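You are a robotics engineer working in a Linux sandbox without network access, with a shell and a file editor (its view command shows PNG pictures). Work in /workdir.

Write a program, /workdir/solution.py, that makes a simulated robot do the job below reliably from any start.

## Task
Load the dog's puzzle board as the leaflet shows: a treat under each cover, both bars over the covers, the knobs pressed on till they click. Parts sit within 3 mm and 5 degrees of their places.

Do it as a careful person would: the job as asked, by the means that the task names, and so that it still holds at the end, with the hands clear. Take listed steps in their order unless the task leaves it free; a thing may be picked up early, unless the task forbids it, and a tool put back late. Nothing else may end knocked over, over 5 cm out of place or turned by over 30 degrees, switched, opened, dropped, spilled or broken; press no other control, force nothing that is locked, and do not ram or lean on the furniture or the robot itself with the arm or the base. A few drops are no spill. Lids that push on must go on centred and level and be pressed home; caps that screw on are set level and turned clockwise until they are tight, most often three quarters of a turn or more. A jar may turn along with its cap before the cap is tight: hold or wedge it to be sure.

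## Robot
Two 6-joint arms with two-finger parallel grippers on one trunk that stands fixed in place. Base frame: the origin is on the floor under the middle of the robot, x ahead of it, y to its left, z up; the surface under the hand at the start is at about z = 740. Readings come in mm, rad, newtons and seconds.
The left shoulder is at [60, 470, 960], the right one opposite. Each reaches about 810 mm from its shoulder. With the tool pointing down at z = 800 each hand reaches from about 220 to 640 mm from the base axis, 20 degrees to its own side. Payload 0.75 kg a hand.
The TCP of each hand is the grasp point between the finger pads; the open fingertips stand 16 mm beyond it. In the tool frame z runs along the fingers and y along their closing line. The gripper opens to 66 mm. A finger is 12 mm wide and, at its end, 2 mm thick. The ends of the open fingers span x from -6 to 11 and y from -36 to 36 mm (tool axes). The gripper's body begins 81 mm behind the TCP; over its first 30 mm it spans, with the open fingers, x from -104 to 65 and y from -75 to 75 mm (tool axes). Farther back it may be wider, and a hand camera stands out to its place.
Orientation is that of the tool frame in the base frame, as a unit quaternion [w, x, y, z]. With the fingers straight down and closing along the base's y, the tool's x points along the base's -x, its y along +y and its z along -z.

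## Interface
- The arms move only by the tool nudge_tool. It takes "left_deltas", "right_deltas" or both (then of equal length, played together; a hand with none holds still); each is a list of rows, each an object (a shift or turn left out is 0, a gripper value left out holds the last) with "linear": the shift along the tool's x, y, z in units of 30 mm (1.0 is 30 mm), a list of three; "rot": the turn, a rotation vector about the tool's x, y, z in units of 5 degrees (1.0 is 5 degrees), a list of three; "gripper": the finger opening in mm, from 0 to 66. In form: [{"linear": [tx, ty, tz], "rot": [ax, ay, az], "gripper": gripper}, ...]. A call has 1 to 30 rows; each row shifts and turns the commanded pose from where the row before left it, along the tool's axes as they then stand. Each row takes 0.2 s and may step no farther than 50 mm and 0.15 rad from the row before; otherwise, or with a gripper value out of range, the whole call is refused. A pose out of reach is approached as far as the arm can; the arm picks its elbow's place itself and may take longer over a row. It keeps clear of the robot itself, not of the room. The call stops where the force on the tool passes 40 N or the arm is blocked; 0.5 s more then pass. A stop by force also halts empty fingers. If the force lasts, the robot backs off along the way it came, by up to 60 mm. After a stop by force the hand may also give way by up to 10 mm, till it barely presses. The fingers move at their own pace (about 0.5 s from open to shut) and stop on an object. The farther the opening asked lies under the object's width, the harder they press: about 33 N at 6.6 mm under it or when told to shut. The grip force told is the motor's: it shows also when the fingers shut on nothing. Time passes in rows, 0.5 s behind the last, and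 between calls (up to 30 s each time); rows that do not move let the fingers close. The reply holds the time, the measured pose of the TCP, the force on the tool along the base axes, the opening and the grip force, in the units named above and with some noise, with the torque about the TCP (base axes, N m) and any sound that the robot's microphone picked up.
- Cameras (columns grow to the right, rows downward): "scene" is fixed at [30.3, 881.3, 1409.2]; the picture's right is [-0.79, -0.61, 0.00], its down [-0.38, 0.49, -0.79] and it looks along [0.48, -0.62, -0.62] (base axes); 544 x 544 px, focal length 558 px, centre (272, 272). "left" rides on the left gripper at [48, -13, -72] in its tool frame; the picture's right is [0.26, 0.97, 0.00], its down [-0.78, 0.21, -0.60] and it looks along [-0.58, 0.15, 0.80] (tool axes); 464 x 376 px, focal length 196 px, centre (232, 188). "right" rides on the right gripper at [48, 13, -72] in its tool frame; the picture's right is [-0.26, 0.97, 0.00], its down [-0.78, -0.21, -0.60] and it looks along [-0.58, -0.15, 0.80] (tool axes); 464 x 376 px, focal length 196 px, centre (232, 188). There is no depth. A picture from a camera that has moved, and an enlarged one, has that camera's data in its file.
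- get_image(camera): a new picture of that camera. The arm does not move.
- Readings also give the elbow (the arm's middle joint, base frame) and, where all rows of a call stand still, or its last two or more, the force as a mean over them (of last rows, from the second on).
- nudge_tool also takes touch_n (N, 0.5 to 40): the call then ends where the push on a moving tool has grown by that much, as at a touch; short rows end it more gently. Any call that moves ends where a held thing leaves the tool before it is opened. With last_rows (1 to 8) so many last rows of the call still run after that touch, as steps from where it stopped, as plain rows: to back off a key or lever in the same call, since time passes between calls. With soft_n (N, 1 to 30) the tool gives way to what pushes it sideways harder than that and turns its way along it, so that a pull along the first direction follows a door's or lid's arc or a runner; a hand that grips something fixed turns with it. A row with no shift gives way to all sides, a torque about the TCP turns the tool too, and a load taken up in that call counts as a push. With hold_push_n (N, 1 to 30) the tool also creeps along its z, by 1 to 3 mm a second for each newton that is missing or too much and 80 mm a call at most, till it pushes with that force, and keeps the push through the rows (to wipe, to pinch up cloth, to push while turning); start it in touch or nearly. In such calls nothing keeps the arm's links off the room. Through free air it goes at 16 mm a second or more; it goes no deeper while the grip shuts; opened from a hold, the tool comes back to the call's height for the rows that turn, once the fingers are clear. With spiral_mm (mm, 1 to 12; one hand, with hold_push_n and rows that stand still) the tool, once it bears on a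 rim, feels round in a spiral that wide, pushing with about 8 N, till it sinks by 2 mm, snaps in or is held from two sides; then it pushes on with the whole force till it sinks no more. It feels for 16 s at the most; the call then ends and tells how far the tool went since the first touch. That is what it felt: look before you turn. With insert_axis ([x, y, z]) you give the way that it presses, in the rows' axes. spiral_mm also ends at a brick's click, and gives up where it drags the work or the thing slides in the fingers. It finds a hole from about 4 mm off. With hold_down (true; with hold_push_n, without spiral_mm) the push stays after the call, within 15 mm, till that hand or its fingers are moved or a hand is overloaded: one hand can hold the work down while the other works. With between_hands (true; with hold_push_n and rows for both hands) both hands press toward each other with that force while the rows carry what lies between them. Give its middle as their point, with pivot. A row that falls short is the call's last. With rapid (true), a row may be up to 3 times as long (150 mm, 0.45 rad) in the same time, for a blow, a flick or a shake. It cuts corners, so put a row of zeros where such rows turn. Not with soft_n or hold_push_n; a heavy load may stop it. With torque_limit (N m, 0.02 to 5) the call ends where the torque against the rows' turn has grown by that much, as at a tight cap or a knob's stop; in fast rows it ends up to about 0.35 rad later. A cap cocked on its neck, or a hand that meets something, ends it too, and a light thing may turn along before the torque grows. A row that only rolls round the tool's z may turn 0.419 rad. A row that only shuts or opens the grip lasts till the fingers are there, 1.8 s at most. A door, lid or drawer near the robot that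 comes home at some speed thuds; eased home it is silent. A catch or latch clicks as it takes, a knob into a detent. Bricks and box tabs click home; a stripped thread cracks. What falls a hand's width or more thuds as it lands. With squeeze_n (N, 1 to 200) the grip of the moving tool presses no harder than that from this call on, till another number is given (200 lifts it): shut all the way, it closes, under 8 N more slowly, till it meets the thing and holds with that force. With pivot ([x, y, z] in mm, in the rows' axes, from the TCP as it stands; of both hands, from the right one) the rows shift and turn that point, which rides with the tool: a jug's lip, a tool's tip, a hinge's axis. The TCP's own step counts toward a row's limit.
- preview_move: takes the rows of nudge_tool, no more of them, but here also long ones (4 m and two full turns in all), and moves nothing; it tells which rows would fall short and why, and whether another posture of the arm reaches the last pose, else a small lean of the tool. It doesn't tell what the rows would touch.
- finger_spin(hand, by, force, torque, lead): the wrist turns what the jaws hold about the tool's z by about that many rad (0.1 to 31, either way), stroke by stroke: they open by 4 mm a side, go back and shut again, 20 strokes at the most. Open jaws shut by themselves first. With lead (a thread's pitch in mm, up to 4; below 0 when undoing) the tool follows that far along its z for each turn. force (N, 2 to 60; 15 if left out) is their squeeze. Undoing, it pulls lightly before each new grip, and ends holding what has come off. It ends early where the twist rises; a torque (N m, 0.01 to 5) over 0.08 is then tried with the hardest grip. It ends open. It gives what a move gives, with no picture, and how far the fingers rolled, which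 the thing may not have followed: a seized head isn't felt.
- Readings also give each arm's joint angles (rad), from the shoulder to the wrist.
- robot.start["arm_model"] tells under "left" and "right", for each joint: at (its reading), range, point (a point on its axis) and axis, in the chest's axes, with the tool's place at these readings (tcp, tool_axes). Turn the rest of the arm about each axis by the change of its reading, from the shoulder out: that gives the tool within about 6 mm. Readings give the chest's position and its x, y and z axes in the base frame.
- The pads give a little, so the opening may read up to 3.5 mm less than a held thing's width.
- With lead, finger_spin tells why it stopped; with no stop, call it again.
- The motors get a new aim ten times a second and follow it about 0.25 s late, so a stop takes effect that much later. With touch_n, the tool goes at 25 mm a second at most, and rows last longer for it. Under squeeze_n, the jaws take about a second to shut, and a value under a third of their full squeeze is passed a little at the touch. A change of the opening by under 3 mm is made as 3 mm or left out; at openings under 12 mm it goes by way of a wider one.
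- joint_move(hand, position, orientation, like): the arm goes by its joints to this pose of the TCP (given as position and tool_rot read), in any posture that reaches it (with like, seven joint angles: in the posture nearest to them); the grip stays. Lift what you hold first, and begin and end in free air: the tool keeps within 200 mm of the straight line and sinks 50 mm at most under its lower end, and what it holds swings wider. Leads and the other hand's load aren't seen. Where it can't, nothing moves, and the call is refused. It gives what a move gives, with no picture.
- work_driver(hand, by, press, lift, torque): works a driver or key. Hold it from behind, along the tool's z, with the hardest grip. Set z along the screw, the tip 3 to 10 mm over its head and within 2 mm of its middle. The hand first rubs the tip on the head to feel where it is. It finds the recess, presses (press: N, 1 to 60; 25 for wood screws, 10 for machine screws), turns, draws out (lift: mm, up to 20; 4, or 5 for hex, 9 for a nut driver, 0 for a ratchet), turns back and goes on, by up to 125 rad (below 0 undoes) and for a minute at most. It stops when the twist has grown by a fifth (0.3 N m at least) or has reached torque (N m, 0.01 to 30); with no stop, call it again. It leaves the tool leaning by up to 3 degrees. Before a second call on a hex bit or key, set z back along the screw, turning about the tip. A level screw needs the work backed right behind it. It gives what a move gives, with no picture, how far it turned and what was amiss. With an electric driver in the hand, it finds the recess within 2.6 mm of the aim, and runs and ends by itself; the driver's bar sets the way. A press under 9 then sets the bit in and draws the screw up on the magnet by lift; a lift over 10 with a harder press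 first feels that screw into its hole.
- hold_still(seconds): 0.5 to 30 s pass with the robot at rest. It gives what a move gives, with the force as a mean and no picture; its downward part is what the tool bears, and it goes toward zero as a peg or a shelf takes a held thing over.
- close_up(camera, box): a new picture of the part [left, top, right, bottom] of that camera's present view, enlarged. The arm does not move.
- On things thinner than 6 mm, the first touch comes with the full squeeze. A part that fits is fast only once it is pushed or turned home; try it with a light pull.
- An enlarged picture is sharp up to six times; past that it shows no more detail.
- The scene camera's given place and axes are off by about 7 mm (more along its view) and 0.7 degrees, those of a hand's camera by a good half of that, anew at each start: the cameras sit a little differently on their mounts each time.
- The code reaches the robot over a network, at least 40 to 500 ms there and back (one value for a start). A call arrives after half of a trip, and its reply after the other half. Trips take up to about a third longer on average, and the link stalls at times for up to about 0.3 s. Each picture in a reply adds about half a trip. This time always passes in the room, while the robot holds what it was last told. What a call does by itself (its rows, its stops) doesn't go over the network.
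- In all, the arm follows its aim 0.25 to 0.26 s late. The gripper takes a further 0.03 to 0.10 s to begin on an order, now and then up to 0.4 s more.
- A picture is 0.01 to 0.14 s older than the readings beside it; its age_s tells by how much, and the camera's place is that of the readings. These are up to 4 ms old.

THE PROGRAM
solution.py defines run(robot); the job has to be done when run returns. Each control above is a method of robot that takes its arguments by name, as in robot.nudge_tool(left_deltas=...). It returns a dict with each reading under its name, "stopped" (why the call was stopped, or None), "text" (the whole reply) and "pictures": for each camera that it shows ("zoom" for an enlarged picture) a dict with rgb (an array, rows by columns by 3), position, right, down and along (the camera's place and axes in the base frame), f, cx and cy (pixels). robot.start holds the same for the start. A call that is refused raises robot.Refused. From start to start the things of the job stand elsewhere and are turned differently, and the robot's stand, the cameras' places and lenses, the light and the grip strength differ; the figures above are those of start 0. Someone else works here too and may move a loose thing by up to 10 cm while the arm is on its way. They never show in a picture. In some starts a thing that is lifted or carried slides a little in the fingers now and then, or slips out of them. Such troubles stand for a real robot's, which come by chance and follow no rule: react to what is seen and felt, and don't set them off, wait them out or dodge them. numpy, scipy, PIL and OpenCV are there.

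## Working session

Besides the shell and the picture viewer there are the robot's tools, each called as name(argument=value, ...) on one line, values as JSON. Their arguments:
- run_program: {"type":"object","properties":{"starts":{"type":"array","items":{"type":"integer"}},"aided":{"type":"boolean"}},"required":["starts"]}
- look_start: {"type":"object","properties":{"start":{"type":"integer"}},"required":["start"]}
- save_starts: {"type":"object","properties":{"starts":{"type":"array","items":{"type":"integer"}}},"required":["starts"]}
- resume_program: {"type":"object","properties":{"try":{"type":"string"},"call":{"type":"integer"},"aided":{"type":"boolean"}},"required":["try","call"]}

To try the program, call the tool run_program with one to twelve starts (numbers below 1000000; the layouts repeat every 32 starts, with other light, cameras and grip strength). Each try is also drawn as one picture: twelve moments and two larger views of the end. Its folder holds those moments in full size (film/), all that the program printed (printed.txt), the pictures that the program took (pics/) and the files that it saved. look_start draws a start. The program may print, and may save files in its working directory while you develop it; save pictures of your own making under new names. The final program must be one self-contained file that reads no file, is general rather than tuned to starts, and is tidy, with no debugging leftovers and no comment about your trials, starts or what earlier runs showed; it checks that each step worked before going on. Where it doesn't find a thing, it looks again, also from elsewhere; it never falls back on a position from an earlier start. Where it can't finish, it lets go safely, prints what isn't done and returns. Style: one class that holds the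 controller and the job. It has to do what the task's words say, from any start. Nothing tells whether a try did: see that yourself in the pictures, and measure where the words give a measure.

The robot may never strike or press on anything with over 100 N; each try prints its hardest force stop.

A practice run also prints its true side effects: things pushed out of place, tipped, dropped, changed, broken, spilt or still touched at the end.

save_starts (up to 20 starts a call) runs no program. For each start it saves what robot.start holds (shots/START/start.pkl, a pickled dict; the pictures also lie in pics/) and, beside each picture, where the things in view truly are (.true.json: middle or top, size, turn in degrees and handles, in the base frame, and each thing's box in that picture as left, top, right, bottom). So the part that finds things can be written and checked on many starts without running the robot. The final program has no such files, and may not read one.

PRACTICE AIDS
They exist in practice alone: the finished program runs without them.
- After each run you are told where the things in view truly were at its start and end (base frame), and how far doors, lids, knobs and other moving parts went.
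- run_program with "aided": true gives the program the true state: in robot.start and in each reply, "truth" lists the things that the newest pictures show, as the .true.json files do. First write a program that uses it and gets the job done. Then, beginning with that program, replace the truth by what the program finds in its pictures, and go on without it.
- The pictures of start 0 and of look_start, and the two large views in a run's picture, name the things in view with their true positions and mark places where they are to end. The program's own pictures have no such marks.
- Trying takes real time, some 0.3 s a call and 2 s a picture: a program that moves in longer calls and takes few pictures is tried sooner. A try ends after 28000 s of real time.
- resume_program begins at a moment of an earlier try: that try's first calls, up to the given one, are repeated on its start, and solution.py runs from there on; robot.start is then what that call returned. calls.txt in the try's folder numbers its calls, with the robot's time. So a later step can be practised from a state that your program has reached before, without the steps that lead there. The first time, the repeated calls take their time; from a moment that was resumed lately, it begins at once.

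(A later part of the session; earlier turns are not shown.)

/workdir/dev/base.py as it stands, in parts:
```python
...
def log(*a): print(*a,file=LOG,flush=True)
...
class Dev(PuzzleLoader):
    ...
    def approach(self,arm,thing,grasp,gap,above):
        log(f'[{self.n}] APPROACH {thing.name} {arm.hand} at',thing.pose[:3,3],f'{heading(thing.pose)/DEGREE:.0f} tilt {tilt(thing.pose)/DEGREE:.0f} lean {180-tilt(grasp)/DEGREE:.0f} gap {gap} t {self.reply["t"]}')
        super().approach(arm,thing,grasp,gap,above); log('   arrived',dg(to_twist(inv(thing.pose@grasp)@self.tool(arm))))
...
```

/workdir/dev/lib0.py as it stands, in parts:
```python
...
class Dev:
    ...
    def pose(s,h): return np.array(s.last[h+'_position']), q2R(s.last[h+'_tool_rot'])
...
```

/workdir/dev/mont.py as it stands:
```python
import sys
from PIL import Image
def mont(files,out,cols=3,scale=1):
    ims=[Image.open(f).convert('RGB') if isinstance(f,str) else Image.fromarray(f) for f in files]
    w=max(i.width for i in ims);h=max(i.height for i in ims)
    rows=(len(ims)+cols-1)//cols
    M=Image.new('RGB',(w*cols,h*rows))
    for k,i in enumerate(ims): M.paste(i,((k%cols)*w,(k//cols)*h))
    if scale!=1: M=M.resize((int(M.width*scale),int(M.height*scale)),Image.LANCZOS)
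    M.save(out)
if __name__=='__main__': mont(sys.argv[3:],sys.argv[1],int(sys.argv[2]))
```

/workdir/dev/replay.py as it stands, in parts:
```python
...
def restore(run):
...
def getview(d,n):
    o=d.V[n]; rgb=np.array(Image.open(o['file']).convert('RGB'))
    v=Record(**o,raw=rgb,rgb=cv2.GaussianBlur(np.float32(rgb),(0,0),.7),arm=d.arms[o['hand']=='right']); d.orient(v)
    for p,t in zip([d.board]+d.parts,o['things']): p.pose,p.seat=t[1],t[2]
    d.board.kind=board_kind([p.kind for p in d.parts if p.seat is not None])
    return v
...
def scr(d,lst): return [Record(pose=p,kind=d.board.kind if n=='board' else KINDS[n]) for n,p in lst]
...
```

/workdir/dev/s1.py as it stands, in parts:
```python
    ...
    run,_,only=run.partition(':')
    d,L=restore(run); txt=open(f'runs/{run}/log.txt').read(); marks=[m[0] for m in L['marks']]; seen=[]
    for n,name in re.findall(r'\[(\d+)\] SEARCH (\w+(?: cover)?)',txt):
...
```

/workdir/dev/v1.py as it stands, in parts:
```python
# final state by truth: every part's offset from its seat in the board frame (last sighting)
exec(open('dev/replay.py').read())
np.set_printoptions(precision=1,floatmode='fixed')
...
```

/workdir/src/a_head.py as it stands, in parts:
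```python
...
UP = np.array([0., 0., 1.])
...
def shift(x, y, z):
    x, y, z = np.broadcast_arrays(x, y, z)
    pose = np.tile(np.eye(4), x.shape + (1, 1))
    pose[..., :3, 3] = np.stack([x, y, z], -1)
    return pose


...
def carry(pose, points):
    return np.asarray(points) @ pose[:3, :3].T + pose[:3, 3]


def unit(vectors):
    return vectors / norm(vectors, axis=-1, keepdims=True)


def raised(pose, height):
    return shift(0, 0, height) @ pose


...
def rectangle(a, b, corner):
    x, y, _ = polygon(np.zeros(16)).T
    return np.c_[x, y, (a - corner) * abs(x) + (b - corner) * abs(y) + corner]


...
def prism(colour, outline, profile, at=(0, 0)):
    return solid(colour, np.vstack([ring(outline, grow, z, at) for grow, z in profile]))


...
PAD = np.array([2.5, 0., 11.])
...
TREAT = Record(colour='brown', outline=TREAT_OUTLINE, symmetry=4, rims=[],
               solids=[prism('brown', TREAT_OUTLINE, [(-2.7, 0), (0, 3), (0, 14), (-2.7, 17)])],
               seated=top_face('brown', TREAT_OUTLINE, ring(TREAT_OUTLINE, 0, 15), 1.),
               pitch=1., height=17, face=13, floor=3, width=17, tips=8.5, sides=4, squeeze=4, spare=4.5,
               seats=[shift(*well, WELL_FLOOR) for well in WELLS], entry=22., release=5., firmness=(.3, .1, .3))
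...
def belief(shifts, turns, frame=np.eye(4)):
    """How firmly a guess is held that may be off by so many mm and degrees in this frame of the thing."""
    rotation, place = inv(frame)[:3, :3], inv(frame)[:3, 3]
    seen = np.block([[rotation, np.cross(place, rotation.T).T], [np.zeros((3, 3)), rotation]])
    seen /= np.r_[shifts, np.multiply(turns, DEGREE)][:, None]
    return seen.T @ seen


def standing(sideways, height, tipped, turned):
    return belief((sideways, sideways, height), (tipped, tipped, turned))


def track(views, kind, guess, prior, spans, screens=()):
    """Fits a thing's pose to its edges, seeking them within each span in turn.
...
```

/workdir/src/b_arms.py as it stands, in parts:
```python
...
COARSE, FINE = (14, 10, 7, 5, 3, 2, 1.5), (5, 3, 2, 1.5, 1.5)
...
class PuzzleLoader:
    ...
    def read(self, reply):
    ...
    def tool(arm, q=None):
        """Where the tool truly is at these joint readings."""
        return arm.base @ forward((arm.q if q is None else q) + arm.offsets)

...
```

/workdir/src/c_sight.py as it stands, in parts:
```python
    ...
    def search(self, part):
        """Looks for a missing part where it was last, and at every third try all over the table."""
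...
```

View /workdir/tmp/a.png

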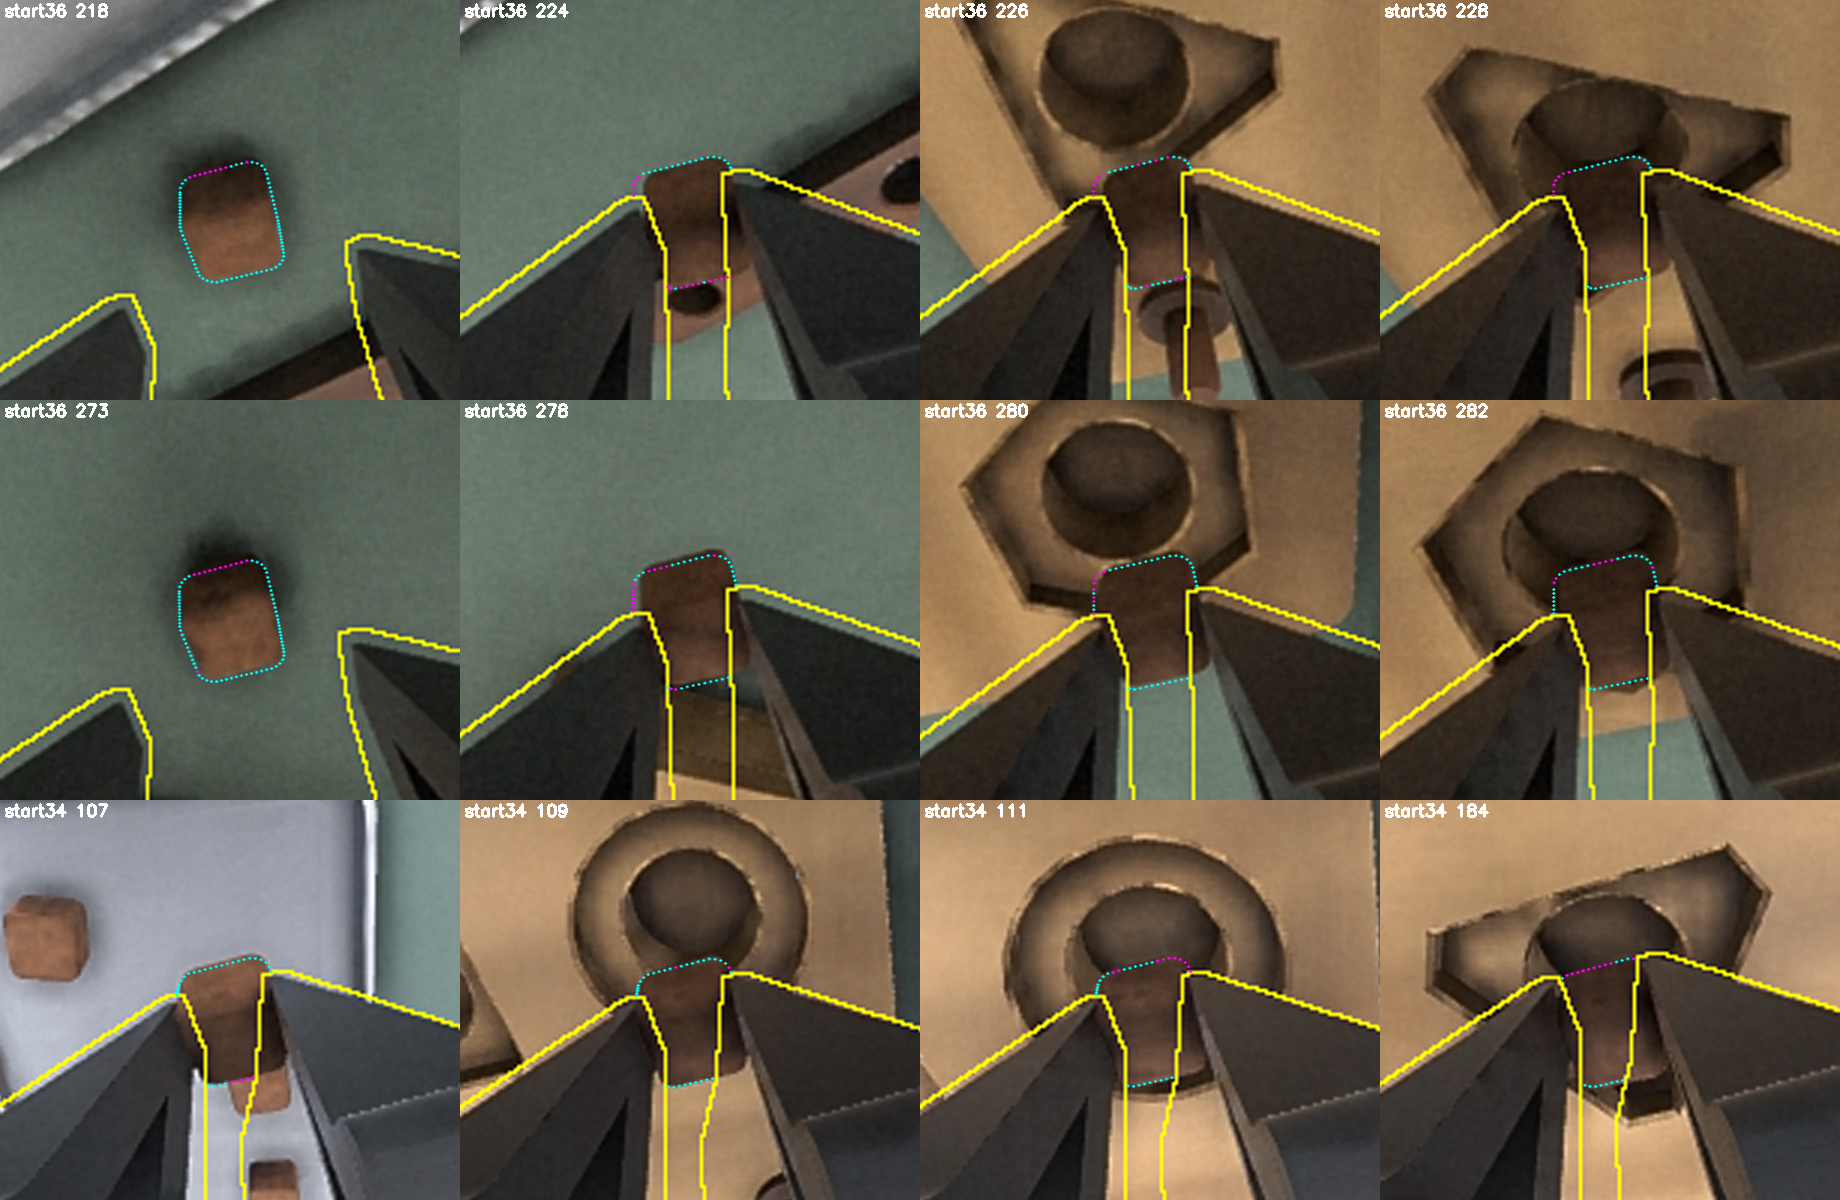

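```bash
cd /workdir && cat > dev/r1.py <<'E'
# range bias of the treat fit: low view before the grasp, free height, against the in-hand truth
exec(open('dev/replay.py').read())
import re
np.set_printoptions(precision=1,floatmode='fixed')
def kind(a,c,b):
    o=rectangle(a,a,c); return Record(**{**vars(TREAT),'outline':o,'solids':[prism('brown',o,[(-b,0),(0,3),(0,14),(-b,17)])]})
K=[TREAT,kind(8.6,3.4,2.7),kind(8.6,3.0,2.3)]
R=[]
for run in sys.argv[1:]:
    d,L=restore(run); P=[d.board]+d.parts; txt=open(f'runs/{run}/log.txt').read()
    for blk in txt.split('APPROACH ')[1:]:
        if not blk.startswith('treat') or 'letgo' not in blk or 'SLID' in blk: continue
        r=[int(n) for n in re.findall(r'\[(\d+)\] refit treat',blk)]; g=[int(n) for n in re.findall(r'\[(\d+)\] gauge',blk)]
        lean=int(re.search(r'lean (-?\d+)',blk)[1]); errs=[]
        for n in g[1:3]:
            o=d.V[n]; f={('b' if x[0]==0 else 'p'):x for x in o['fits']}; T=o['truth']
            B=[t for t in T if 'board' in t['name']]; C=[t for t in T if 'dog treat' in t['name']]
            v=getview(d,n); tool=d.tool(v.arm,v.q)
            hold=d.V[g[0]]['fits'][0]; v0=getview(d,g[0]); held=tool@inv(d.tool(v0.arm,v0.q))@hold[1]
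            est=carry(held,[0,0,8.5])-carry(f['b'][2],[0,0,35])
            c=min(C,key=lambda t:norm(np.subtract(t['centre'],B[0]['centre'])-est)); errs.append((np.subtract(c['centre'],B[0]['centre'])-est))
        e=np.mean(errs,0); x=unit(tool[:3,0]*[1,1,0]); 
        v=getview(d,r[1]); f=v.fits[0]; z=f[2][2,3]-d.table
        fr=[track([v],k,f[2],standing(10,20,1,10),FINE) for k in K]
        w=re.findall(r'WELL.*?\] score.*?\[(.*?)\]',blk); w=np.array(w[-1].split(),float)[:2] if w else np.zeros(2)
        wx=(d.board.pose[:3,:2]@w)@x
        row=[lean,z,z+e[2],e@x,wx]+[q.pose[2,3]-d.table-(z+e[2]) for q in fr]; R.append(row)
        print(run,r[1],'lean %d zest %.1f ztrue %.1f ex %.1f wellx %.1f'%tuple(row[:5]),'free-true',np.array(row[5:]))
R=np.array(R); print(R.mean(0),R.std(0))
E
python3 dev/r1.py $(cd runs; ls -d 021* 022*)
```

```text
021_start0 198 lean 0 zest 5.1 ztrue 3.7 ex 0.3 wellx -1.0 free-true [ 1.8 -0.7 -1.3]
021_start0 223 lean 5 zest 5.6 ztrue 4.1 ex -0.7 wellx -0.9 free-true [ 2.1 -0.1 -0.6]
021_start0 245 lean 10 zest 5.0 ztrue 2.6 ex -1.7 wellx -1.9 free-true [3.2 1.1 0.3]
021_start1 82 lean 0 zest 2.3 ztrue 2.5 ex 0.8 wellx 1.6 free-true [ 0.8 -1.9 -2.4]
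021_start1 126 lean 0 zest 4.3 ztrue 2.8 ex -0.3 wellx -0.4 free-true [ 2.4 -0.1 -0.8]
021_start1 150 lean 5 zest 4.2 ztrue 2.8 ex -0.5 wellx 0.1 free-true [ 2.3  0.1 -0.5]
021_start1 175 lean 15 zest 4.5 ztrue 2.8 ex -1.1 wellx -2.4 free-true [3.2 1.0 0.7]
021_start1 200 lean 20 zest 2.2 ztrue 3.4 ex 0.6 wellx -1.9 free-true [ 0.3 -1.6 -2.5]
021_start2 129 lean 0 zest 5.3 ztrue 4.6 ex 0.4 wellx -0.7 free-true [ 1.7 -0.6 -1.1]
021_start2 207 lean 15 zest 5.2 ztrue 4.6 ex 0.4 wellx -0.6 free-true [ 1.8 -0.0 -0.8]
021_start2 230 lean 20 zest 6.1 ztrue 4.5 ex -0.9 wellx -0.7 free-true [ 2.6  0.6 -0.2]
021_start4 85 lean 0 zest 4.2 ztrue 1.5 ex -0.4 wellx -0.7 free-true [ 2.7  0.5 -0.2]
021_start4 136 lean 0 zest 4.1 ztrue 1.9 ex -1.3 wellx -1.9 free-true [ 2.4  0.0 -0.5]
021_start4 160 lean 0 zest 4.3 ztrue 1.7 ex -0.5 wellx -1.8 free-true [ 2.7  0.4 -0.1]
021_start4 185 lean 10 zest 4.1 ztrue 1.6 ex -1.8 wellx -2.9 free-true [2.7 0.8 0.2]
021_start4 208 lean 15 zest 3.8 ztrue 1.0 ex -1.6 wellx -2.4 free-true [3.1 0.9 0.5]
022_start3 114 lean 0 zest 4.2 ztrue 3.1 ex -1.0 wellx -1.4 free-true [ 2.1 -0.2 -0.7]
022_start3 139 lean 5 zest 4.4 ztrue 3.2 ex -1.0 wellx 0.2 free-true [ 2.4  0.1 -0.5]
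022_start3 163 lean 10 zest 4.8 ztrue 2.2 ex -1.0 wellx -1.5 free-true [4.0 1.7 1.2]
022_start3 188 lean 15 zest 4.7 ztrue 1.9 ex -0.0 wellx -2.1 free-true [4.2 2.1 1.3]
022_start3 211 lean 25 zest 4.4 ztrue 2.8 ex -2.0 wellx -2.8 free-true [ 2.3  0.5 -0.2]
022_start3 264 lean 0 zest 2.4 ztrue -0.4 ex -1.0 wellx -0.6 free-true [2.6 0.6 0.2]
022_start34 101 lean 0 zest 5.1 ztrue 3.3 ex -0.1 wellx -2.1 free-true [3.4 1.2 0.5]
022_start34 124 lean 0 zest 5.1 ztrue 2.6 ex -0.2 wellx -0.7 free-true [4.3 1.9 1.5]
022_start34 173 lean 5 zest 5.2 ztrue 4.2 ex -0.8 wellx -4.4 free-true [ 2.7  0.8 -0.0]
022_start34 207 lean 10 zest 4.9 ztrue 4.1 ex 0.0 wellx -1.7 free-true [3.0 0.8 0.4]
022_start34 228 lean 15 zest 4.8 ztrue 4.3 ex -0.8 wellx -2.2 free-true [2.8 0.6 0.2]
022_start36 84 lean 0 zest 3.5 ztrue 2.5 ex 0.6 wellx -0.8 free-true [ 1.9 -0.3 -0.8]
022_start36 115 lean 0 zest 3.7 ztrue 2.1 ex -1.3 wellx -2.0 free-true [ 2.3  0.2 -0.4]
022_start36 138 lean 0 zest 4.2 ztrue 2.4 ex -1.9 wellx -0.9 free-true [ 2.7  0.4 -0.1]
022_start36 166 lean 0 zest 3.4 ztrue 2.4 ex -1.2 wellx -2.0 free-true [ 1.9 -0.4 -1.0]
022_start36 218 lean 15 zest 2.7 ztrue -1.3 ex -4.5 wellx -4.5 free-true [4.4 2.5 1.8]
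022_start36 273 lean 15 zest 2.6 ztrue -1.5 ex -2.4 wellx -3.5 free-true [3.7 1.6 0.6]
022_start5 108 lean 5 zest 4.5 ztrue 2.5 ex -0.1 wellx 0.6 free-true [ 2.5  0.5 -0.1]
022_start5 134 lean 0 zest 1.9 ztrue -0.6 ex -0.8 wellx -0.3 free-true [ 2.2 -0.1 -0.7]
022_start5 159 lean 10 zest 4.6 ztrue 3.4 ex 0.5 wellx -1.2 free-true [ 1.9 -0.1 -0.7]
022_start5 183 lean 10 zest 4.7 ztrue 2.9 ex -1.0 wellx -2.8 free-true [2.9 0.9 0.2]
022_start5 212 lean 15 zest 4.6 ztrue 2.7 ex -0.2 wellx -1.2 free-true [2.8 0.9 0.5]
022_start6 112 lean 5 zest 4.8 ztrue 3.8 ex -1.7 wellx -1.9 free-true [ 2.1 -0.0 -0.6]
022_start6 134 lean 15 zest 5.3 ztrue 3.5 ex -1.6 wellx -2.5 free-true [3.6 1.7 1.2]
022_start6 183 lean 25 zest 5.1 ztrue 3.3 ex -1.5 wellx -1.9 free-true [3.6 2.1 1.0]
022_start6 210 lean 30 zest 5.1 ztrue 4.1 ex -2.6 wellx -4.2 free-true [2.5 1.2 0.1]
022_start6 262 lean 5 zest 3.0 ztrue 1.2 ex -0.5 wellx -1.5 free-true [ 2.1 -0.3 -0.9]
022_start9 192 lean 10 zest 5.4 ztrue 3.2 ex -1.5 wellx -2.5 free-true [4.4 2.5 1.9]
022_start9 316 lean 10 zest 2.6 ztrue -0.1 ex -1.4 wellx -2.6 free-true [3.2 1.5 0.9]
[ 8.2  4.3  2.5 -0.9 -1.6  2.7  0.6 -0.1] [8.0 1.0 1.5 1.0 1.2 0.9 0.9 0.9]
```

```bash
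cd /workdir && cat > dev/r2.py <<'E'
# true place of the held part against the hold booked at the grip, in every gauged view (x: towards the base, z up)
exec(open('dev/replay.py').read())
import re
np.set_printoptions(precision=1,floatmode='fixed')
for run in sys.argv[1:]:
    d,L=restore(run); P=[d.board]+d.parts; txt=open(f'runs/{run}/log.txt').read()
    for blk in txt.split('APPROACH ')[1:]:
        g=[int(n) for n in re.findall(r'\[(\d+)\] gauge',blk)]; r=[int(n) for n in re.findall(r'\[(\d+)\] refit (?!board)',blk)]
        if not g: continue
        v0=getview(d,g[0]); f0=next(f for f in v0.fits if f[0]); part=P[f0[0]]; hold=inv(d.tool(v0.arm,v0.q))@f0[1]; out=[]; big=False
        def err(n,pose):
            C=[t for t in d.V[n]['truth'] if part.name in t['name'] and 'tray' not in t['name']]
            if not C: return np.full(3,np.nan),np.nan
            est=carry(pose,[0,0,part.kind.height/2]); c=min(C,key=lambda t:norm(t['centre']-est)); return c['centre']-est,c['tilt']
        e0,_=err(r[1],d.V[r[1]]['fits'][0][2])
        for n in g:
            v=getview(d,n); tool=d.tool(v.arm,v.q); x=unit(tool[:3,0]*[1,1,0]); e,t=err(n,tool@hold)
            e=np.array([x,np.cross(UP,x),UP])@(e-e0); m=re.search(rf'\[{n}\] gauge (SLID)?.*?(\d\.\d\d) \[.*?\] (\d\.\d\d) \[(.*?)\]',blk)
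            out.append(f'{n} {e} t{t} '+(f'SLID({m[2]},{m[3]} {np.array(m[4].split(),float)[[0,2,4]]})' if m[1] else '')); big|=bool(m[1]) or t>5 or e[2]<-4
        if big: print(run[2:],part.name[:6],re.search(r'lean (-?\d+)',blk)[1],' | '.join(out))
E
python3 dev/r2.py $(cd runs; ls -d 021* 022*)
```

```text
1_start0 treat 0 171 [1.1 0.8 0.9] t0  | 173 [ 0.4  0.4 -0.9] t1 SLID(0.44,0.81 [ 1.6 -1.2  4.5]) | 183 [-0.5 -0.1 -0.7] t5  | 185 [ 0.2 -0.0 -0.5] t4 
1_start0 treat 15 275 [ 0.2 -0.3  0.3] t0 SLID(0.64,1.00 [ 1.7 -0.2 -1.7]) | 278 [-1.8 -0.2 -0.9] t2  | 280 [-1.5 -0.1 -0.0] t2 
1_start0 treat 25 302 [ 0.0 -0.4  0.6] t1  | 304 [-5.7 -1.8 -0.2] t0 SLID(0.58,0.78 [  0.3   2.2 -12.9])
1_start0 treat 25 345 [-1.3  0.5  0.6] t1  | 348 [-1.5  0.0 -1.5] t2  | 350 [-1.9 -0.1 -1.8] t2 SLID(0.65,0.83 [-0.3  2.4  0.6])
1_start0 oval c 10 479 [ 0.5 -0.6 -0.4] t0  | 481 [ 1.0  2.7 -0.2] t1 SLID(0.76,0.84 [ 1.8 -2.9  1.1]) | 483 [ 0.8  3.1 -0.8] t2  | 489 [1.5 3.0 1.0] t1 
1_start0 oval c 10 511 [ 0.5 -2.2  1.2] t5  | 513 [ 1.0 -2.4  0.6] t7 SLID(0.87,0.96 [-3.7  4.9  3.6]) | 515 [-0.1 -2.4  0.5] t2 
1_start0 square 0 604 [ 0.4  0.3 -0.3] t0  | 606 [ 1.0 -0.1  0.0] t1  | 608 [ 1.0  0.1 -0.0] t0 SLID(0.82,1.00 [  3.2  -1.9 -14.1]) | 616 [2.6 0.2 2.6] t0 
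1_start0 knob 10 733 [ -0.1   2.1 -51.0] t0  | 736 [ 547.4 -364.0 -109.7] t0  | 738 [ 547.2 -367.0  -82.5] t0  | 745 [ 554.0 -362.4  -63.3] t0 SLID(0.67,1.00 [ 0.4  1.5 25.5])
1_start1 treat 15 265 [0.4 1.9 0.6] t0 SLID(0.51,0.87 [-0.6  2.2 10.2]) | 267 [ 1.3 -2.8 -0.8] t10  | 269 [ 1.7 -3.3 -0.2] t10 SLID(0.67,0.90 [  0.2   1.8 -10.2])
1_start1 pentag 0 292 [-1.0  0.7  0.0] t1  | 294 [-3.5 -1.1  1.0] t1  | 296 [-3.5 -0.3  0.9] t1  | 305 [-2.4 -0.9  2.8] t0 SLID(0.80,1.00 [ 0.0 -1.6  1.0])
1_start1 oval c 0 324 [-1.3  0.7 -0.2] t0  | 326 [-4.2 -0.4  0.3] t1  | 328 [-4.6 -0.4  0.9] t1  | 335 [-0.8 -0.1  7.2] t9 
1_start1 oval c 0 355 [-0.2  1.2  1.1] t10  | 357 [0.3 1.4 0.3] t3  | 359 [-0.0  1.2  0.6] t2 SLID(0.65,0.75 [-3.0  3.5  5.0]) | 368 [2.5 1.7 5.1] t0 SLID(0.43,0.79 [-0.2 -7.1 15.8])
1_start1 round  5 388 [-0.0  0.5 -0.1] t0  | 390 [-3.7 -0.2  1.1] t1  | 392 [-3.6 -0.0  1.2] t1  | 400 [-3.0  0.3  5.1] t0 SLID(0.61,0.85 [ 0.2 -3.8  1.2])
1_start1 hexago 10 453 [0.1 0.3 0.9] t0  | 455 [ 0.1 -2.9  1.0] t1  | 457 [ 0.1 -2.7  0.7] t0  | 471 [ 1.3 -2.5  1.0] t0 SLID(0.85,0.95 [ 1.7 -0.9 -3.4])
1_start1 square 35 492 [-0.2  0.8  0.1] t0  | 494 [-2.9  4.2  1.9] t1 SLID(0.76,0.92 [-0.3  3.1 -1.9]) | 496 [-2.1  5.0  1.6] t3 
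1_start2 treat 0 158 [ 0.1 -0.2  0.5] t0  | 160 [0.7 0.1 2.2] t1  | 162 [1.4 0.3 2.4] t1 SLID(0.70,0.89 [ 0.2 -0.5  6.0])
1_start2 treat 5 181 [-0.8  1.0  1.0] t1 SLID(0.83,1.00 [ 0.3 -2.3  7.3]) | 183 [0.1 1.4 1.8] t8  | 185 [-0.5  1.1  1.9] t8 
1_start2 treat 25 285 [-0.6  0.1  0.9] t0 SLID(0.74,0.85 [-1.0  3.7  0.5]) | 288 [-3.9  0.5  0.7] t1  | 290 [-3.6  0.4  0.8] t1 
1_start2 round  0 314 [-0.2 -0.1  0.5] t1  | 316 [-1.1 -0.1  0.2] t1  | 318 [-0.8  0.5 -0.2] t1  | 328 [1.6 0.1 3.8] t9 SLID(0.71,0.99 [ 1.6 -6.0 -1.8]) | 331 [1.4 0.3 3.8] t8  | 333 [0.8 0.2 3.7] t7 
1_start2 oval c 15 451 [0.0 0.6 0.2] t0  | 453 [-0.5  1.5 -0.9] t1  | 455 [-1.5  1.1 -0.9] t1  | 467 [0.2 1.7 2.7] t10 
1_start2 triang 15 515 [-0.6 -1.6 -0.4] t0  | 517 [11.4  8.6 -0.1] t1 SLID(0.76,1.00 [ 3.4 -5.2 -2.4]) | 519 [11.2  8.5  0.5] t2  | 525 [12.4  8.4  2.1] t2 
1_start4 treat 0 117 [-0.5 -0.9  0.1] t0  | 119 [ 0.2 -4.1 -1.5] t1  | 121 [ 0.1 -4.0 -1.6] t1 SLID(0.73,0.82 [ 1.1 -2.1  2.9])
1_start4 pentag 10 303 [-0.6  0.2  0.4] t0  | 306 [-1.5  3.3  0.8] t1  | 308 [-1.7  3.1  1.3] t1  | 316 [-1.6  3.3  2.0] t0 SLID(0.79,0.88 [  1.7  -8.6 -15.2]) | 319 [ 0.1 -1.7  0.7] t15 SLID(0.56,1.00 [ 0.5  7.8 11.3]) | 321 [ 0.1 -2.0  1.4] t4 
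1_start4 round  20 381 [0.4 0.1 0.1] t0  | 383 [-0.7  2.2  1.0] t1  | 385 [-1.3  2.8  0.6] t1  | 394 [-0.7  2.4  3.6] t10 SLID(0.44,0.81 [-6.8 -1.3  7.0]) | 397 [-0.4  2.3  4.3] t18  | 399 [-1.1  2.0  4.0] t18  | 410 [0.3 2.3 4.8] t0 SLID(0.52,0.87 [  7.9  -1.6 -10.0])
1_start4 oval c 0 460 [-1.0 -0.4 -0.2] t0  | 462 [-1.0  1.2  0.6] t0  | 464 [-1.3  0.9  0.8] t0 SLID(0.70,0.78 [ 1.3 -1.2 -3.2]) | 474 [0.0 1.0 1.9] t9 SLID(0.62,0.79 [ 1.0 -3.9 -3.2]) | 477 [-0.4  1.4  2.0] t6  | 479 [-1.0  0.8  2.4] t5  | 487 [1.2 1.6 5.7] t1 
1_start4 oval c 5 507 [1.5 1.5 1.0] t4  | 509 [1.3 2.5 2.1] t3  | 511 [1.2 2.3 1.7] t3  | 518 [1.7 2.2 5.7] t8 SLID(0.61,0.76 [ 3.5 -2.4 -7.2]) | 521 [2.4 2.4 5.9] t2 SLID(0.75,0.87 [-2.6  2.2 -0.1]) | 523 [2.0 2.4 5.6] t2  | 530 [3.0 1.7 9.1] t0 SLID(0.52,0.92 [ 2.0 -7.4  7.9]) | 533 [3.4 1.8 9.2] t7 SLID(0.79,0.90 [-1.5  4.3 -5.3]) | 535 [3.2 2.3 8.7] t2  | 545 [ 4.7  3.1 13.3] t1 SLID(0.41,0.89 [ 3.2 -9.1  8.5])
2_start3 treat 30 242 [-0.1 -0.4 -0.1] t0 SLID(0.77,0.87 [ 2.3 -0.9 -5.8])
2_start3 knob 20 573 [ -0.7  -0.9 -50.6] t0  | 575 [ 260.5 -450.9 -111.5] t0  | 577 [ 260.7 -448.4  -83.8] t0 
2_start34 treat 5 153 [1.3 0.2 0.1] t0 SLID(0.00,0.83 [  6.8 -13.0   6.4])
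2_start34 treat 25 259 [-0.2 -0.9  0.1] t0 SLID(0.41,0.78 [-0.7  5.8 -0.6]) | 261 [-3.7 -2.8 -0.2] t1  | 263 [-3.9 -2.6  0.1] t1 
2_start34 knob 0 614 [-0.3  0.3  0.1] t0 SLID(0.80,0.91 [-1.3  3.4  2.8]) | 616 [-2.0 -0.3 -0.2] t3  | 618 [-2.3 -0.2 -0.0] t3 
2_start34 knob 30 644 [  0.9   0.4 -50.6] t0  | 646 [ 179.8 -273.4 -110.5] t0  | 648 [ 178.1 -270.0  -84.9] t0 
2_start36 treat 15 199 [ 0.2 -0.2  0.6] t0 SLID(0.68,0.90 [  3.2  -0.6 -14.8])
2_start36 treat 15 252 [-0.8  0.1 -0.2] t0 SLID(0.85,0.95 [  2.0  -1.3 -15.4])
2_start36 knob 35 633 [  0.7  -1.6 -50.9] t0 SLID(0.58,0.71 [ 0.2 -4.4  1.5])
2_start36 knob 15 659 [  0.1   1.0 -49.7] t0  | 662 [ 506.3 -406.1 -110.6] t0  | 664 [ 508.7 -403.7  -85.6] t0 
2_start5 treat 0 89 [-0.9  0.2  0.4] t0 SLID(0.63,0.78 [  2.2 -10.4  25.7])
2_start5 treat 25 241 [-0.7  0.8  0.8] t1 SLID(0.80,1.00 [ 1.5 -0.7 -4.4]) | 244 [-4.9  3.2 -0.6] t5  | 246 [-5.0  3.9 -0.2] t4 
2_start5 knob 0 575 [-0.7 -1.6 -0.2] t34  | 577 [ 1.3 -0.1 -1.8] t0  | 579 [ 0.4 -0.0 -1.5] t1 
2_start5 knob 40 625 [  0.9  -1.2 -52.5] t0 
2_start5 knob 0 651 [  1.7   2.2 -50.8] t0  | 653 [  62.7 -139.6 -107.3] t0  | 655 [  61.9 -140.8  -82.6] t0 
2_start6 treat 20 166 [ 0.0 -0.1  0.4] t0 SLID(0.82,0.97 [ 1.7 -1.9 -2.2]) | 168 [-0.4 -1.1  0.2] t2  | 170 [-0.5 -0.6  0.5] t3 
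2_start6 knob 30 640 [-0.3  0.2  0.1] t0  | 642 [-0.7 -0.0 -1.4] t1  | 644 [-0.3  0.2 -1.7] t1  | 653 [ 0.4  0.2 -0.1] t24  | 655 [ 0.6 -0.2 -0.7] t24 
2_start9 treat 0 121 [-0.4 -0.8  0.5] t0 SLID(0.78,1.00 [-0.6  0.6  1.2]) | 123 [-0.2 -1.0  2.0] t2  | 125 [-0.1 -1.8  1.4] t2 
2_start9 treat 0 145 [ 0.4 -0.2 -0.0] t1 SLID(0.69,0.86 [-0.6  3.9 -8.7]) | 147 [-0.2 -1.2  1.4] t8  | 149 [-0.4 -1.1  1.8] t8 SLID(0.69,0.93 [ 2.2 -3.8 -3.1])
2_start9 treat 5 175 [-0.2 -1.7  0.1] t0  | 177 [-1.0 -1.4  1.1] t2 SLID(0.72,0.95 [-3.3  3.5 11.2]) | 179 [-0.8 -1.4  1.0] t12 
2_start9 treat 15 222 [-0.8 -1.1 -0.0] t0 SLID(0.76,1.00 [-2.2  3.1  6.6]) | 224 [-1.3 -1.0  2.1] t7  | 226 [-2.0 -1.1  2.2] t7 
2_start9 treat 25 270 [-2.2 -1.3  0.5] t1 SLID(0.64,0.78 [-2.7  7.1 -6.1])
2_start9 knob 0 585 [  1.4   1.2 -51.9] t0  | 587 [ 152.6 -165.6 -110.5] t0  | 589 [ 152.4 -167.3  -85.0] t0 
```

```bash
cd /workdir && cat > dev/r3.py <<'E'
exec(open('dev/replay.py').read())
import re
np.set_printoptions(precision=2,floatmode='fixed')
def kind(a,c,b):
    o=rectangle(a,a,c); return Record(**{**vars(TREAT),'outline':o,'solids':[prism('brown',o,[(-b,0),(0,3),(0,14),(-b,17)])]})
R={}
for run in sys.argv[1:]:
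    d,L=restore(run); P=[d.board]+d.parts; txt=open(f'runs/{run}/log.txt').read()
    for blk in txt.split('APPROACH ')[1:]:
        if not blk.startswith('treat') or 'letgo' not in blk: continue
        r=[int(n) for n in re.findall(r'\[(\d+)\] refit treat',blk)]; g=[int(n) for n in re.findall(r'\[(\d+)\] gauge',blk)]
        if len(g)<3: continue
        def error(hold):
            errs=[]
            for n in g[1:3]:
                o=d.V[n]; f={('b' if x[0]==0 else 'p'):x for x in o['fits']}; T=o['truth']
                B=[t for t in T if 'board' in t['name']]; C=[t for t in T if 'dog treat' in t['name']]
                v=V[n]; tool=d.tool(v.arm,v.q); x=unit(tool[:3,0]*[1,1,0])
                est=carry(tool@hold,[0,0,8.5])-carry(f['b'][2],[0,0,35])
                c=min(C,key=lambda t:norm(np.subtract(t['centre'],B[0]['centre'])-est)); errs.append(np.array([x,np.cross(UP,x),UP])@(np.subtract(c['centre'],B[0]['centre'])-est))
            return np.mean(errs,0)
        V={n:getview(d,n) for n in r+g}; tool=d.tool(V[g[0]].arm,V[g[0]].q); f0=V[g[0]].fits[0]
        old=inv(tool)@f0[1]; R.setdefault('old',[]).append(np.r_[error(old),0])
        for name,K,sz in (('A',kind(8.6,3.,2.3),2.5),('B',kind(8.6,3.,2.3),1.3),('C',kind(8.5,2.8,2.),2.5)):
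            pose=raised(V[r[0]].fits[0][1],-1)
            for n in r: fit=track([V[n]],K,pose,standing(10,sz,1,10),FINE); pose=fit.pose
            hold=old@inv(V[r[1]].fits[0][2])@pose; hold[1,3]=old[1,3]; hold[:3,:3]=old[:3,:3]
            R.setdefault(name,[]).append(np.r_[error(hold),fit.score])
            if name=='A':
              for sx,sy,szz in ((.3,.1,.3),(.3,.4,.3),(.7,.4,.5),(1.5,.4,.5),(1.,.4,1.)):
                fit=track([V[g[0]]],K,tool@hold,belief((sx,sy,szz),(1,1.5,4),inv(hold)@shift(*PAD)),FINE,scr(d,f0[4]))
                R.setdefault(f'A gauge {sx} {sy} {szz}',[]).append(np.r_[error(inv(tool)@fit.pose if fit.score>.7 else hold),fit.score])
for k,v in R.items(): v=np.array(v); print(f'{k:22}',len(v),'mean',v.mean(0),'std',v.std(0),'max',abs(v).max(0))
E
python3 dev/r3.py $(cd runs; ls -d 021* 022*)
```

```text
old                    60 mean [ 0.04 -0.24 -1.78  0.00] std [8.03 1.94 1.03 0.00] max [61.15 14.37  4.41  0.00]
A                      60 mean [ 1.20 -0.24  0.17  0.99] std [8.03 1.94 0.92 0.04] max [62.39 14.36  2.52  1.00]
A gauge 0.3 0.1 0.3    60 mean [ 1.18 -0.24  0.18  0.88] std [7.97 1.94 0.90 0.12] max [61.97 14.41  2.68  1.00]
A gauge 0.3 0.4 0.3    60 mean [ 1.18 -0.25  0.18  0.89] std [7.96 1.95 0.90 0.12] max [61.93 14.57  2.68  1.00]
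A gauge 0.7 0.4 0.5    60 mean [ 1.14 -0.24  0.17  0.89] std [7.91 1.95 0.90 0.11] max [61.53 14.53  2.71  1.00]
A gauge 1.5 0.4 0.5    60 mean [ 1.14 -0.24  0.16  0.89] std [7.88 1.94 0.90 0.11] max [61.32 14.49  2.70  1.00]
A gauge 1.0 0.4 1.0    60 mean [ 1.13 -0.24  0.13  0.89] std [7.90 1.95 0.86 0.11] max [61.43 14.51  2.63  1.00]
B                      60 mean [ 1.20 -0.24  0.18  0.98] std [8.04 1.94 1.07 0.04] max [62.41 14.36  3.16  1.00]
C                      60 mean [ 0.77 -0.24 -0.50  0.99] std [8.03 1.94 0.79 0.04] max [61.98 14.36  2.31  1.00]
```

```bash
cd /workdir && sed -i 's/^for k,v in R.items(): v=np.array(v);/for k,v in R.items(): v=np.array(v); v=v[abs(v[:,0])<20];/' dev/r3.py && python3 dev/r3.py $(cd runs; ls -d 021* 022*)
```

```text
old                    59 mean [-0.99 -0.00 -1.76  0.00] std [1.10 0.63 1.03 0.00] max [4.54 1.86 4.41 0.00]
A                      59 mean [0.16 0.00 0.18 0.99] std [1.00 0.63 0.92 0.04] max [2.84 1.87 2.52 1.00]
A gauge 0.3 0.1 0.3    59 mean [0.15 0.00 0.18 0.87] std [0.94 0.62 0.91 0.12] max [2.84 1.85 2.68 1.00]
A gauge 0.3 0.4 0.3    59 mean [ 0.15 -0.00  0.19  0.89] std [0.94 0.58 0.91 0.12] max [2.84 1.81 2.68 1.00]
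A gauge 0.7 0.4 0.5    59 mean [0.12 0.00 0.18 0.89] std [0.90 0.58 0.90 0.11] max [2.84 1.80 2.71 1.00]
A gauge 1.5 0.4 0.5    59 mean [0.12 0.00 0.17 0.89] std [0.89 0.58 0.91 0.11] max [2.84 1.79 2.70 1.00]
A gauge 1.0 0.4 1.0    59 mean [0.11 0.01 0.13 0.89] std [0.88 0.58 0.87 0.11] max [2.84 1.81 2.63 1.00]
B                      59 mean [0.16 0.00 0.18 0.98] std [1.08 0.63 1.08 0.04] max [3.23 1.87 3.16 1.00]
C                      59 mean [-0.27  0.00 -0.49  0.99] std [0.97 0.63 0.79 0.04] max [3.25 1.87 2.31 1.00]
```

```bash
cd /workdir && cat > dev/r4.py <<'E'
exec(open('dev/replay.py').read())
for run in sys.argv[1:]:
    d,L=restore(run); last=None; out=[]
    for n,o in d.V.items():
        B=[t for t in o['truth'] or [] if 'board' in t['name']]
        if B:
            c=(*B[0]['centre'][:2],B[0]['yaw'])
            if c!=last: out.append(f'{n}:{c[0]:.0f},{c[1]:.0f},{c[2]:.0f}')
            last=c
    print(run,*out)
E
python3 dev/r4.py $(cd runs; ls -d 022*); sed -n '/^\[213\] APPROACH/,/^\[241\] APPROACH/p' runs/022_start36/log.txt | cut -c1-170; sed -n '/^\[229\] APPROACH/,/^\[262\] APPROACH/p' runs/022_start5/log.txt | cut -c1-170
```

```text
022_start3 5:540,58,-90 77:448,109,-71 93:365,87,-59 108:345,59,-71 206:344,58,-72 230:344,58,-71 642:344,59,-72
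022_start34 5:527,-41,4 79:435,-27,-10 95:362,3,-2 142:361,3,-2 202:360,1,-2 223:360,0,-2 271:359,-1,-2
022_start36 5:398,-10,107 79:298,11,91 241:297,11,91 602:296,12,92 678:295,12,92
022_start5 5:451,-32,-76 78:317,-4,-96 129:316,-4,-96 178:316,-5,-96 262:316,-7,-96 397:316,-8,-96 593:315,-9,-96 669:313,-7,-95
022_start6 5:554,65,-99 76:539,49,-95 92:463,48,-69 106:434,33,-67 178:434,33,-66 609:433,35,-66 670:433,33,-65
022_start9 5:514,-34,10 66:462,28,12 85:356,6,1 234:355,6,1 601:354,7,1 650:351,10,1
[213] APPROACH treat right at [ 462.8 -351.3  744.8] -16 tilt 0 lean 15 gap 39 t 412.6
      [214] glide right to [ 462.6 -351.7  835.8] miss [-0.5  0.7 -1.0] q [ 0.2  0.4  1.9  0.3  0.8 -1.3]
      [215] grip 39 -> 39.1 0.1 moved [-0.5 -0.1 -1.3]
   [216] refit treat True score 0.96 share 1.31 n1 moved [ 0.1 -2.0 -0.1 -0.0  0.0 -2.9] z 2.6
      [217] glide right to [ 462.2 -353.6  790.7] miss [ 0.3 -0.2 -0.1] q [ 0.2  0.5  1.9  0.3  0.6 -1.3]
   [218] refit treat True score 0.98 share 1.32 n1 moved [-0.1 -1.0  0.1  0.0 -0.3 -1.6] z 2.7
      [219] trim [-0.1 -1.2 -3.1  0.0 -0.1 -2.0] -> [ 0.2  0.0  1.0  0.2 -0.8  0.3] F [-0.0 -1.0  2.0]
      [220] trim [ 0.2  0.0 -7.2  0.2 -0.8  0.3] -> [-1.3  0.3 -0.8 -0.3 -0.1  0.3] F [1.0 0.0 1.0]
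      [221] trim [-1.3  0.3 -8.1 -0.3 -0.1  0.3] -> [ 0.8  0.6  0.4 -0.2 -0.2 -0.3] F [1.0 0.0 1.0]
   arrived [ 0.9  0.5  0.2 -0.3 -0.1 -0.2]
      [222] grip 0 -> 15.8 5.8 moved [-1.0 -0.3 -1.8]
      [223] glide right to [ 459.9 -355.4  820.1] miss [-0.2 -0.4  0.6] q [ 0.2  0.4  1.9  0.3  0.7 -1.3]
   [224] gauge  treat 0.56 [-0.1 -0.0 -0.0  0.0 -0.2 -0.5] 0.57 [-0.2  0.0  0.4  0.0 -2.8 -0.7]
[224] FIT treat right [ 46.0 -46.0   8.0] lean 15
      [225] glide right to [344.4  58.2 836.7] miss [4.4 0.5 5.0] q [ 1.1  0.9  1.0  0.1  1.0 -0.6]
   [226] gauge  treat 0.61 [ 0.0  0.0  0.0 -0.0  0.0 -0.4] 0.76 [-1.7  0.2  1.5 -0.0  7.6 -2.9]
   [226] refit board True score 0.93 share 0.66 n1 moved [-0.6 -0.0 -0.6  0.0  0.1 -0.1] z -0.6
      [227] glide right to [344.4  57.6 811.7] miss [1.0 2.3 2.7] q [ 1.1  0.9  1.0  0.1  1.0 -0.6]
   [228] gauge  treat 0.79 [-0.1  0.0 -0.0 -0.1 -0.1 -0.1] 0.76 [-0.8  0.2  1.9 -0.1 -4.3 -0.1]
   [228] refit board True score 0.94 share 0.52 n1 moved [ 0.2 -0.0 -0.1  0.1 -0.0 -0.0] z -0.7
      [229] trim [ 1.2  2.5 -8.3  0.5  0.1 -0.2] -> [ 2.1  2.8  4.2  0.7 -0.3  0.1] F [-3.0 -5.0  1.0]
      [230] trim [ 2.1  2.8  4.2  0.7 -0.3  0.1] -> [-1.6 -0.6 -0.7 -0.4  0.8  0.0] F [ 4.0  6.0 -2.0]
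      [231] trim [-1.6 -0.6  0.0 -0.4  0.8  0.0] -> [ 0.8  1.2 -0.1 -0.0  0.1 -0.1] F [ 2.0  2.0 -2.0]
      [232] trim [ 0.8  1.2  0.0 -0.0  0.1 -0.1] -> [ 0.6 -1.3 -1.0 -0.7 -0.0  0.3] F [ 3.0  3.0 -2.0]
      [233] trim [ 0.6 -1.3  0.0 -0.7 -0.0  0.3] -> [-1.5  0.7  0.7 -0.2  0.6  0.0] F [ 3.0  6.0 -2.0]
      [234] trim [-1.5  0.7  0.0 -0.2  0.6  0.0] -> [-0.5  0.0 -0.5 -0.4  0.3  0.2] F [ 1.0  4.0 -3.0]
      [235] trim [-0.5  0.0 -7.6 -0.4  0.3  0.2] -> [ 0.3 -1.2  0.7 -0.7  0.1 -0.1] F [-2.0 -2.0  1.0]
      [236] trim [ 0.3 -1.2 -7.2 -0.7  0.1 -0.1] -> [-0.8  1.5 -0.4  0.1  0.2  0.2] F [-1.0 -2.0  2.0]
      [237] trim [-0.8  1.5 -7.6  0.1  0.2  0.2] -> [ 0.9  0.4 -0.7 -0.1 -0.1 -0.1] F [-2.0 -4.0  3.0]
   letgo treat [-0.9 -0.4  5.7  0.1  0.1  0.1]
      [239] grip 21.5 -> 19.4 0.0 moved [0.6 0.2 0.8]
      [240] glide right to [344.5  57.7 835.6] miss [1.6 1.1 0.6] q [ 1.1  0.9  1.0  0.1  1.0 -0.6]
   [241] refit board True score 0.95 share 0.71 n1 moved [-0.1  0.3 -0.3 -0.1  0.1 -0.0] z -0.3
   [241] WELL [ 46.0 -46.0] score 1.00 share 1.00 [ 4.5  0.6  1.0  0.0  0.1 -2.7]
[241] APPROACH treat right at [ 400.6 -461.0  745.1] -16 tilt 0 lean 15 gap 39 t 459.4
[229] APPROACH treat right at [ 704.6 -423.9  744.0] 42 tilt 0 lean 25 gap 39 t 514.7
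      [230] glide right to [ 702.8 -425.5  835.3] miss [2.0 2.8 2.8] q [-0.0  1.0  0.8  0.3  1.1 -0.9]
      [231] grip 39 -> 38.9 0.0 moved [-0.5 -0.2 -1.5]
   [232] refit treat True score 1.00 share 1.35 n1 moved [ 0.3 -0.2  0.7 -0.0  0.0 -0.1] z 4.1
      [233] glide right to [ 703.1 -425.4  791.0] miss [-1.2  0.0 -3.3] q [-0.0  1.1  0.8  0.3  1.0 -0.9]
   [234] refit treat True score 1.00 share 1.45 n1 moved [-0.4  0.3  0.7 -0.2  0.0 -0.8] z 4.8
      [235] trim [-1.9  0.3 -5.6 -0.1  0.2 -0.8] -> [ 2.3 -1.0  3.5 -0.7 -1.4  0.0] F [-5.0  0.0  1.0]
      [236] trim [ 2.3 -1.0  3.5 -0.7 -1.4  0.0] -> [-0.9 -1.1  1.0 -0.1 -0.4 -0.3] F [-2.0 -1.0 -2.0]
      [237] trim [-0.9 -1.1 -7.3 -0.1 -0.4 -0.3] -> [-2.1  0.5 -4.2 -0.0  0.1  0.1] F [ 8.0 -0.0 -1.0]
      [238] trim [-2.1  0.5 -5.7 -0.0  0.1  0.1] -> [ 6.1  0.8  8.6 -0.3 -1.6 -0.2] F [-5.0 -0.0  0.0]
   arrived [ 5.6  3.2  0.5 -1.2  1.0  0.4]
      [239] grip 0 -> 16.2 4.7 moved [-1.3 -0.5 -3.9]
      [240] glide right to [ 695.4 -426.6  816.4] miss [ 0.2  1.0 -1.1] q [-0.0  1.0  0.8  0.3  1.1 -0.9]
   [241] gauge SLID treat 0.80 [ 0.2 -0.0  0.1  0.0  0.6  1.4] 1.00 [ 1.5 -0.0 -0.7 -0.0 -4.4 -0.5]
[241] FIT treat right [-106.0  -46.0    8.0] lean 19
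      [243] glide right to [278.9 102.3 831.5] miss [3.3 1.5 4.6] q [ 1.2  0.9  1.0  0.1  0.9 -0.4]
   [244] gauge  treat 1.00 [-0.1 -0.0 -0.0 -0.0 -0.1  0.3] 1.00 [-0.4 -0.0  0.7 -0.0 -1.7  0.4]
   [244] refit board True score 0.89 share 0.34 n2 moved [ 0.1  0.5 -0.1 -0.1 -0.1  0.2] z -0.1
      [245] glide right to [279.0 102.0 806.3] miss [ 0.9 -0.5  1.1] q [ 1.2  0.9  1.1  0.1  0.9 -0.4]
   [246] gauge  treat 0.85 [ 0.0 -0.0 -0.0  0.0 -0.1  0.3] 0.85 [ 0.5  0.0 -0.8 -0.0 -0.1 -0.1]
   [246] refit board True score 0.93 share 0.31 n1 moved [-0.2  0.0 -0.0  0.0 -0.0 -0.1] z -0.2
      [247] trim [  0.9   0.3 -10.0   0.2   0.0   0.1] -> [ 0.8  3.4  5.5  1.3 -0.3 -0.0] F [-3.0 -6.0  1.0]
      [248] trim [ 0.8  3.4  5.5  1.3 -0.3 -0.0] -> [-0.8 -0.6 -0.1  0.2  0.1 -0.1] F [-0.0 -0.0 -3.0]
      [249] trim [ -0.8  -0.6 -10.5   0.2   0.1  -0.1] -> [-1.1 -2.8 -4.9 -0.5  0.1 -0.1] F [-0.0  1.0  1.0]
      [250] trim [-1.1 -2.8 -7.7 -0.5  0.1 -0.1] -> [ 0.2  0.5 -1.6  0.5 -0.4  0.2] F [0.0 1.0 4.0]
      [251] trim [ 0.2  0.5 -9.3  0.5 -0.4  0.2] -> [ 0.5 -2.9 -6.0 -0.1 -0.2 -0.1] F [-3.0 -4.0  8.0]
      [252] trim [ 0.5 -2.9  0.0 -0.1 -0.2 -0.1] -> [ 0.4 -3.1  0.3 -0.1 -0.0  0.1] F [ 1.0  8.0 10.0]
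      [253] trim [ 0.4 -3.1  0.0 -0.1 -0.0  0.1] -> [ 0.4 -3.0 -0.0 -0.2 -0.2  0.1] F [ 3.0 13.0  6.0]
      [254] trim [ 0.4 -3.0  0.0 -0.2 -0.2  0.1] -> [ 1.3 -0.8  0.2  0.6 -0.2 -0.3] F [ 1.0 11.0  5.0]
      [255] trim [ 1.3 -0.8  0.0  0.6 -0.2 -0.3] -> [ 1.2 -0.5 -0.0  0.8 -0.1 -0.0] F [ 1.0 12.0  5.0]
      [256] trim [ 1.2 -0.5  0.0  0.8 -0.1 -0.0] -> [ 1.3 -0.4  0.0  0.8 -0.0 -0.1] F [ 1.0 11.0  5.0]
      [257] trim [ 1.3 -0.4  0.0  0.8 -0.0 -0.1] -> [ 1.3 -0.4 -0.0  0.6 -0.3 -0.3] F [ 2.0 12.0  7.0]
      [258] trim [ 1.3 -0.4  0.0  0.6 -0.3 -0.3] -> [ 1.3 -0.3  0.0  0.6 -0.3 -0.3] F [ 0.0 10.0  4.0]
   letgo treat [ 0.1  1.3 10.6  0.3  0.7  0.3]
      [260] grip 21.5 -> 19.6 0.0 moved [0.2 0.6 0.8]
      [261] glide right to [278.1 103.4 836.0] miss [-0.7 -0.8 -3.3] q [ 1.2  0.9  1.0  0.1  1.0 -0.4]
   [262] refit board True score 0.95 share 0.46 n1 moved [ 2.2 -0.6  0.0 -0.1 -0.0  0.2] z 0.0
   [262] WELL [-106.0  -46.0] score 0.97 share 0.97 [-4.4 -0.7  1.0  0.0 -0.2 -1.9]
[262] APPROACH square cover left at [474.3 254.3 740.2] -30 tilt 0 lean 0 gap 36 t 569.8
```

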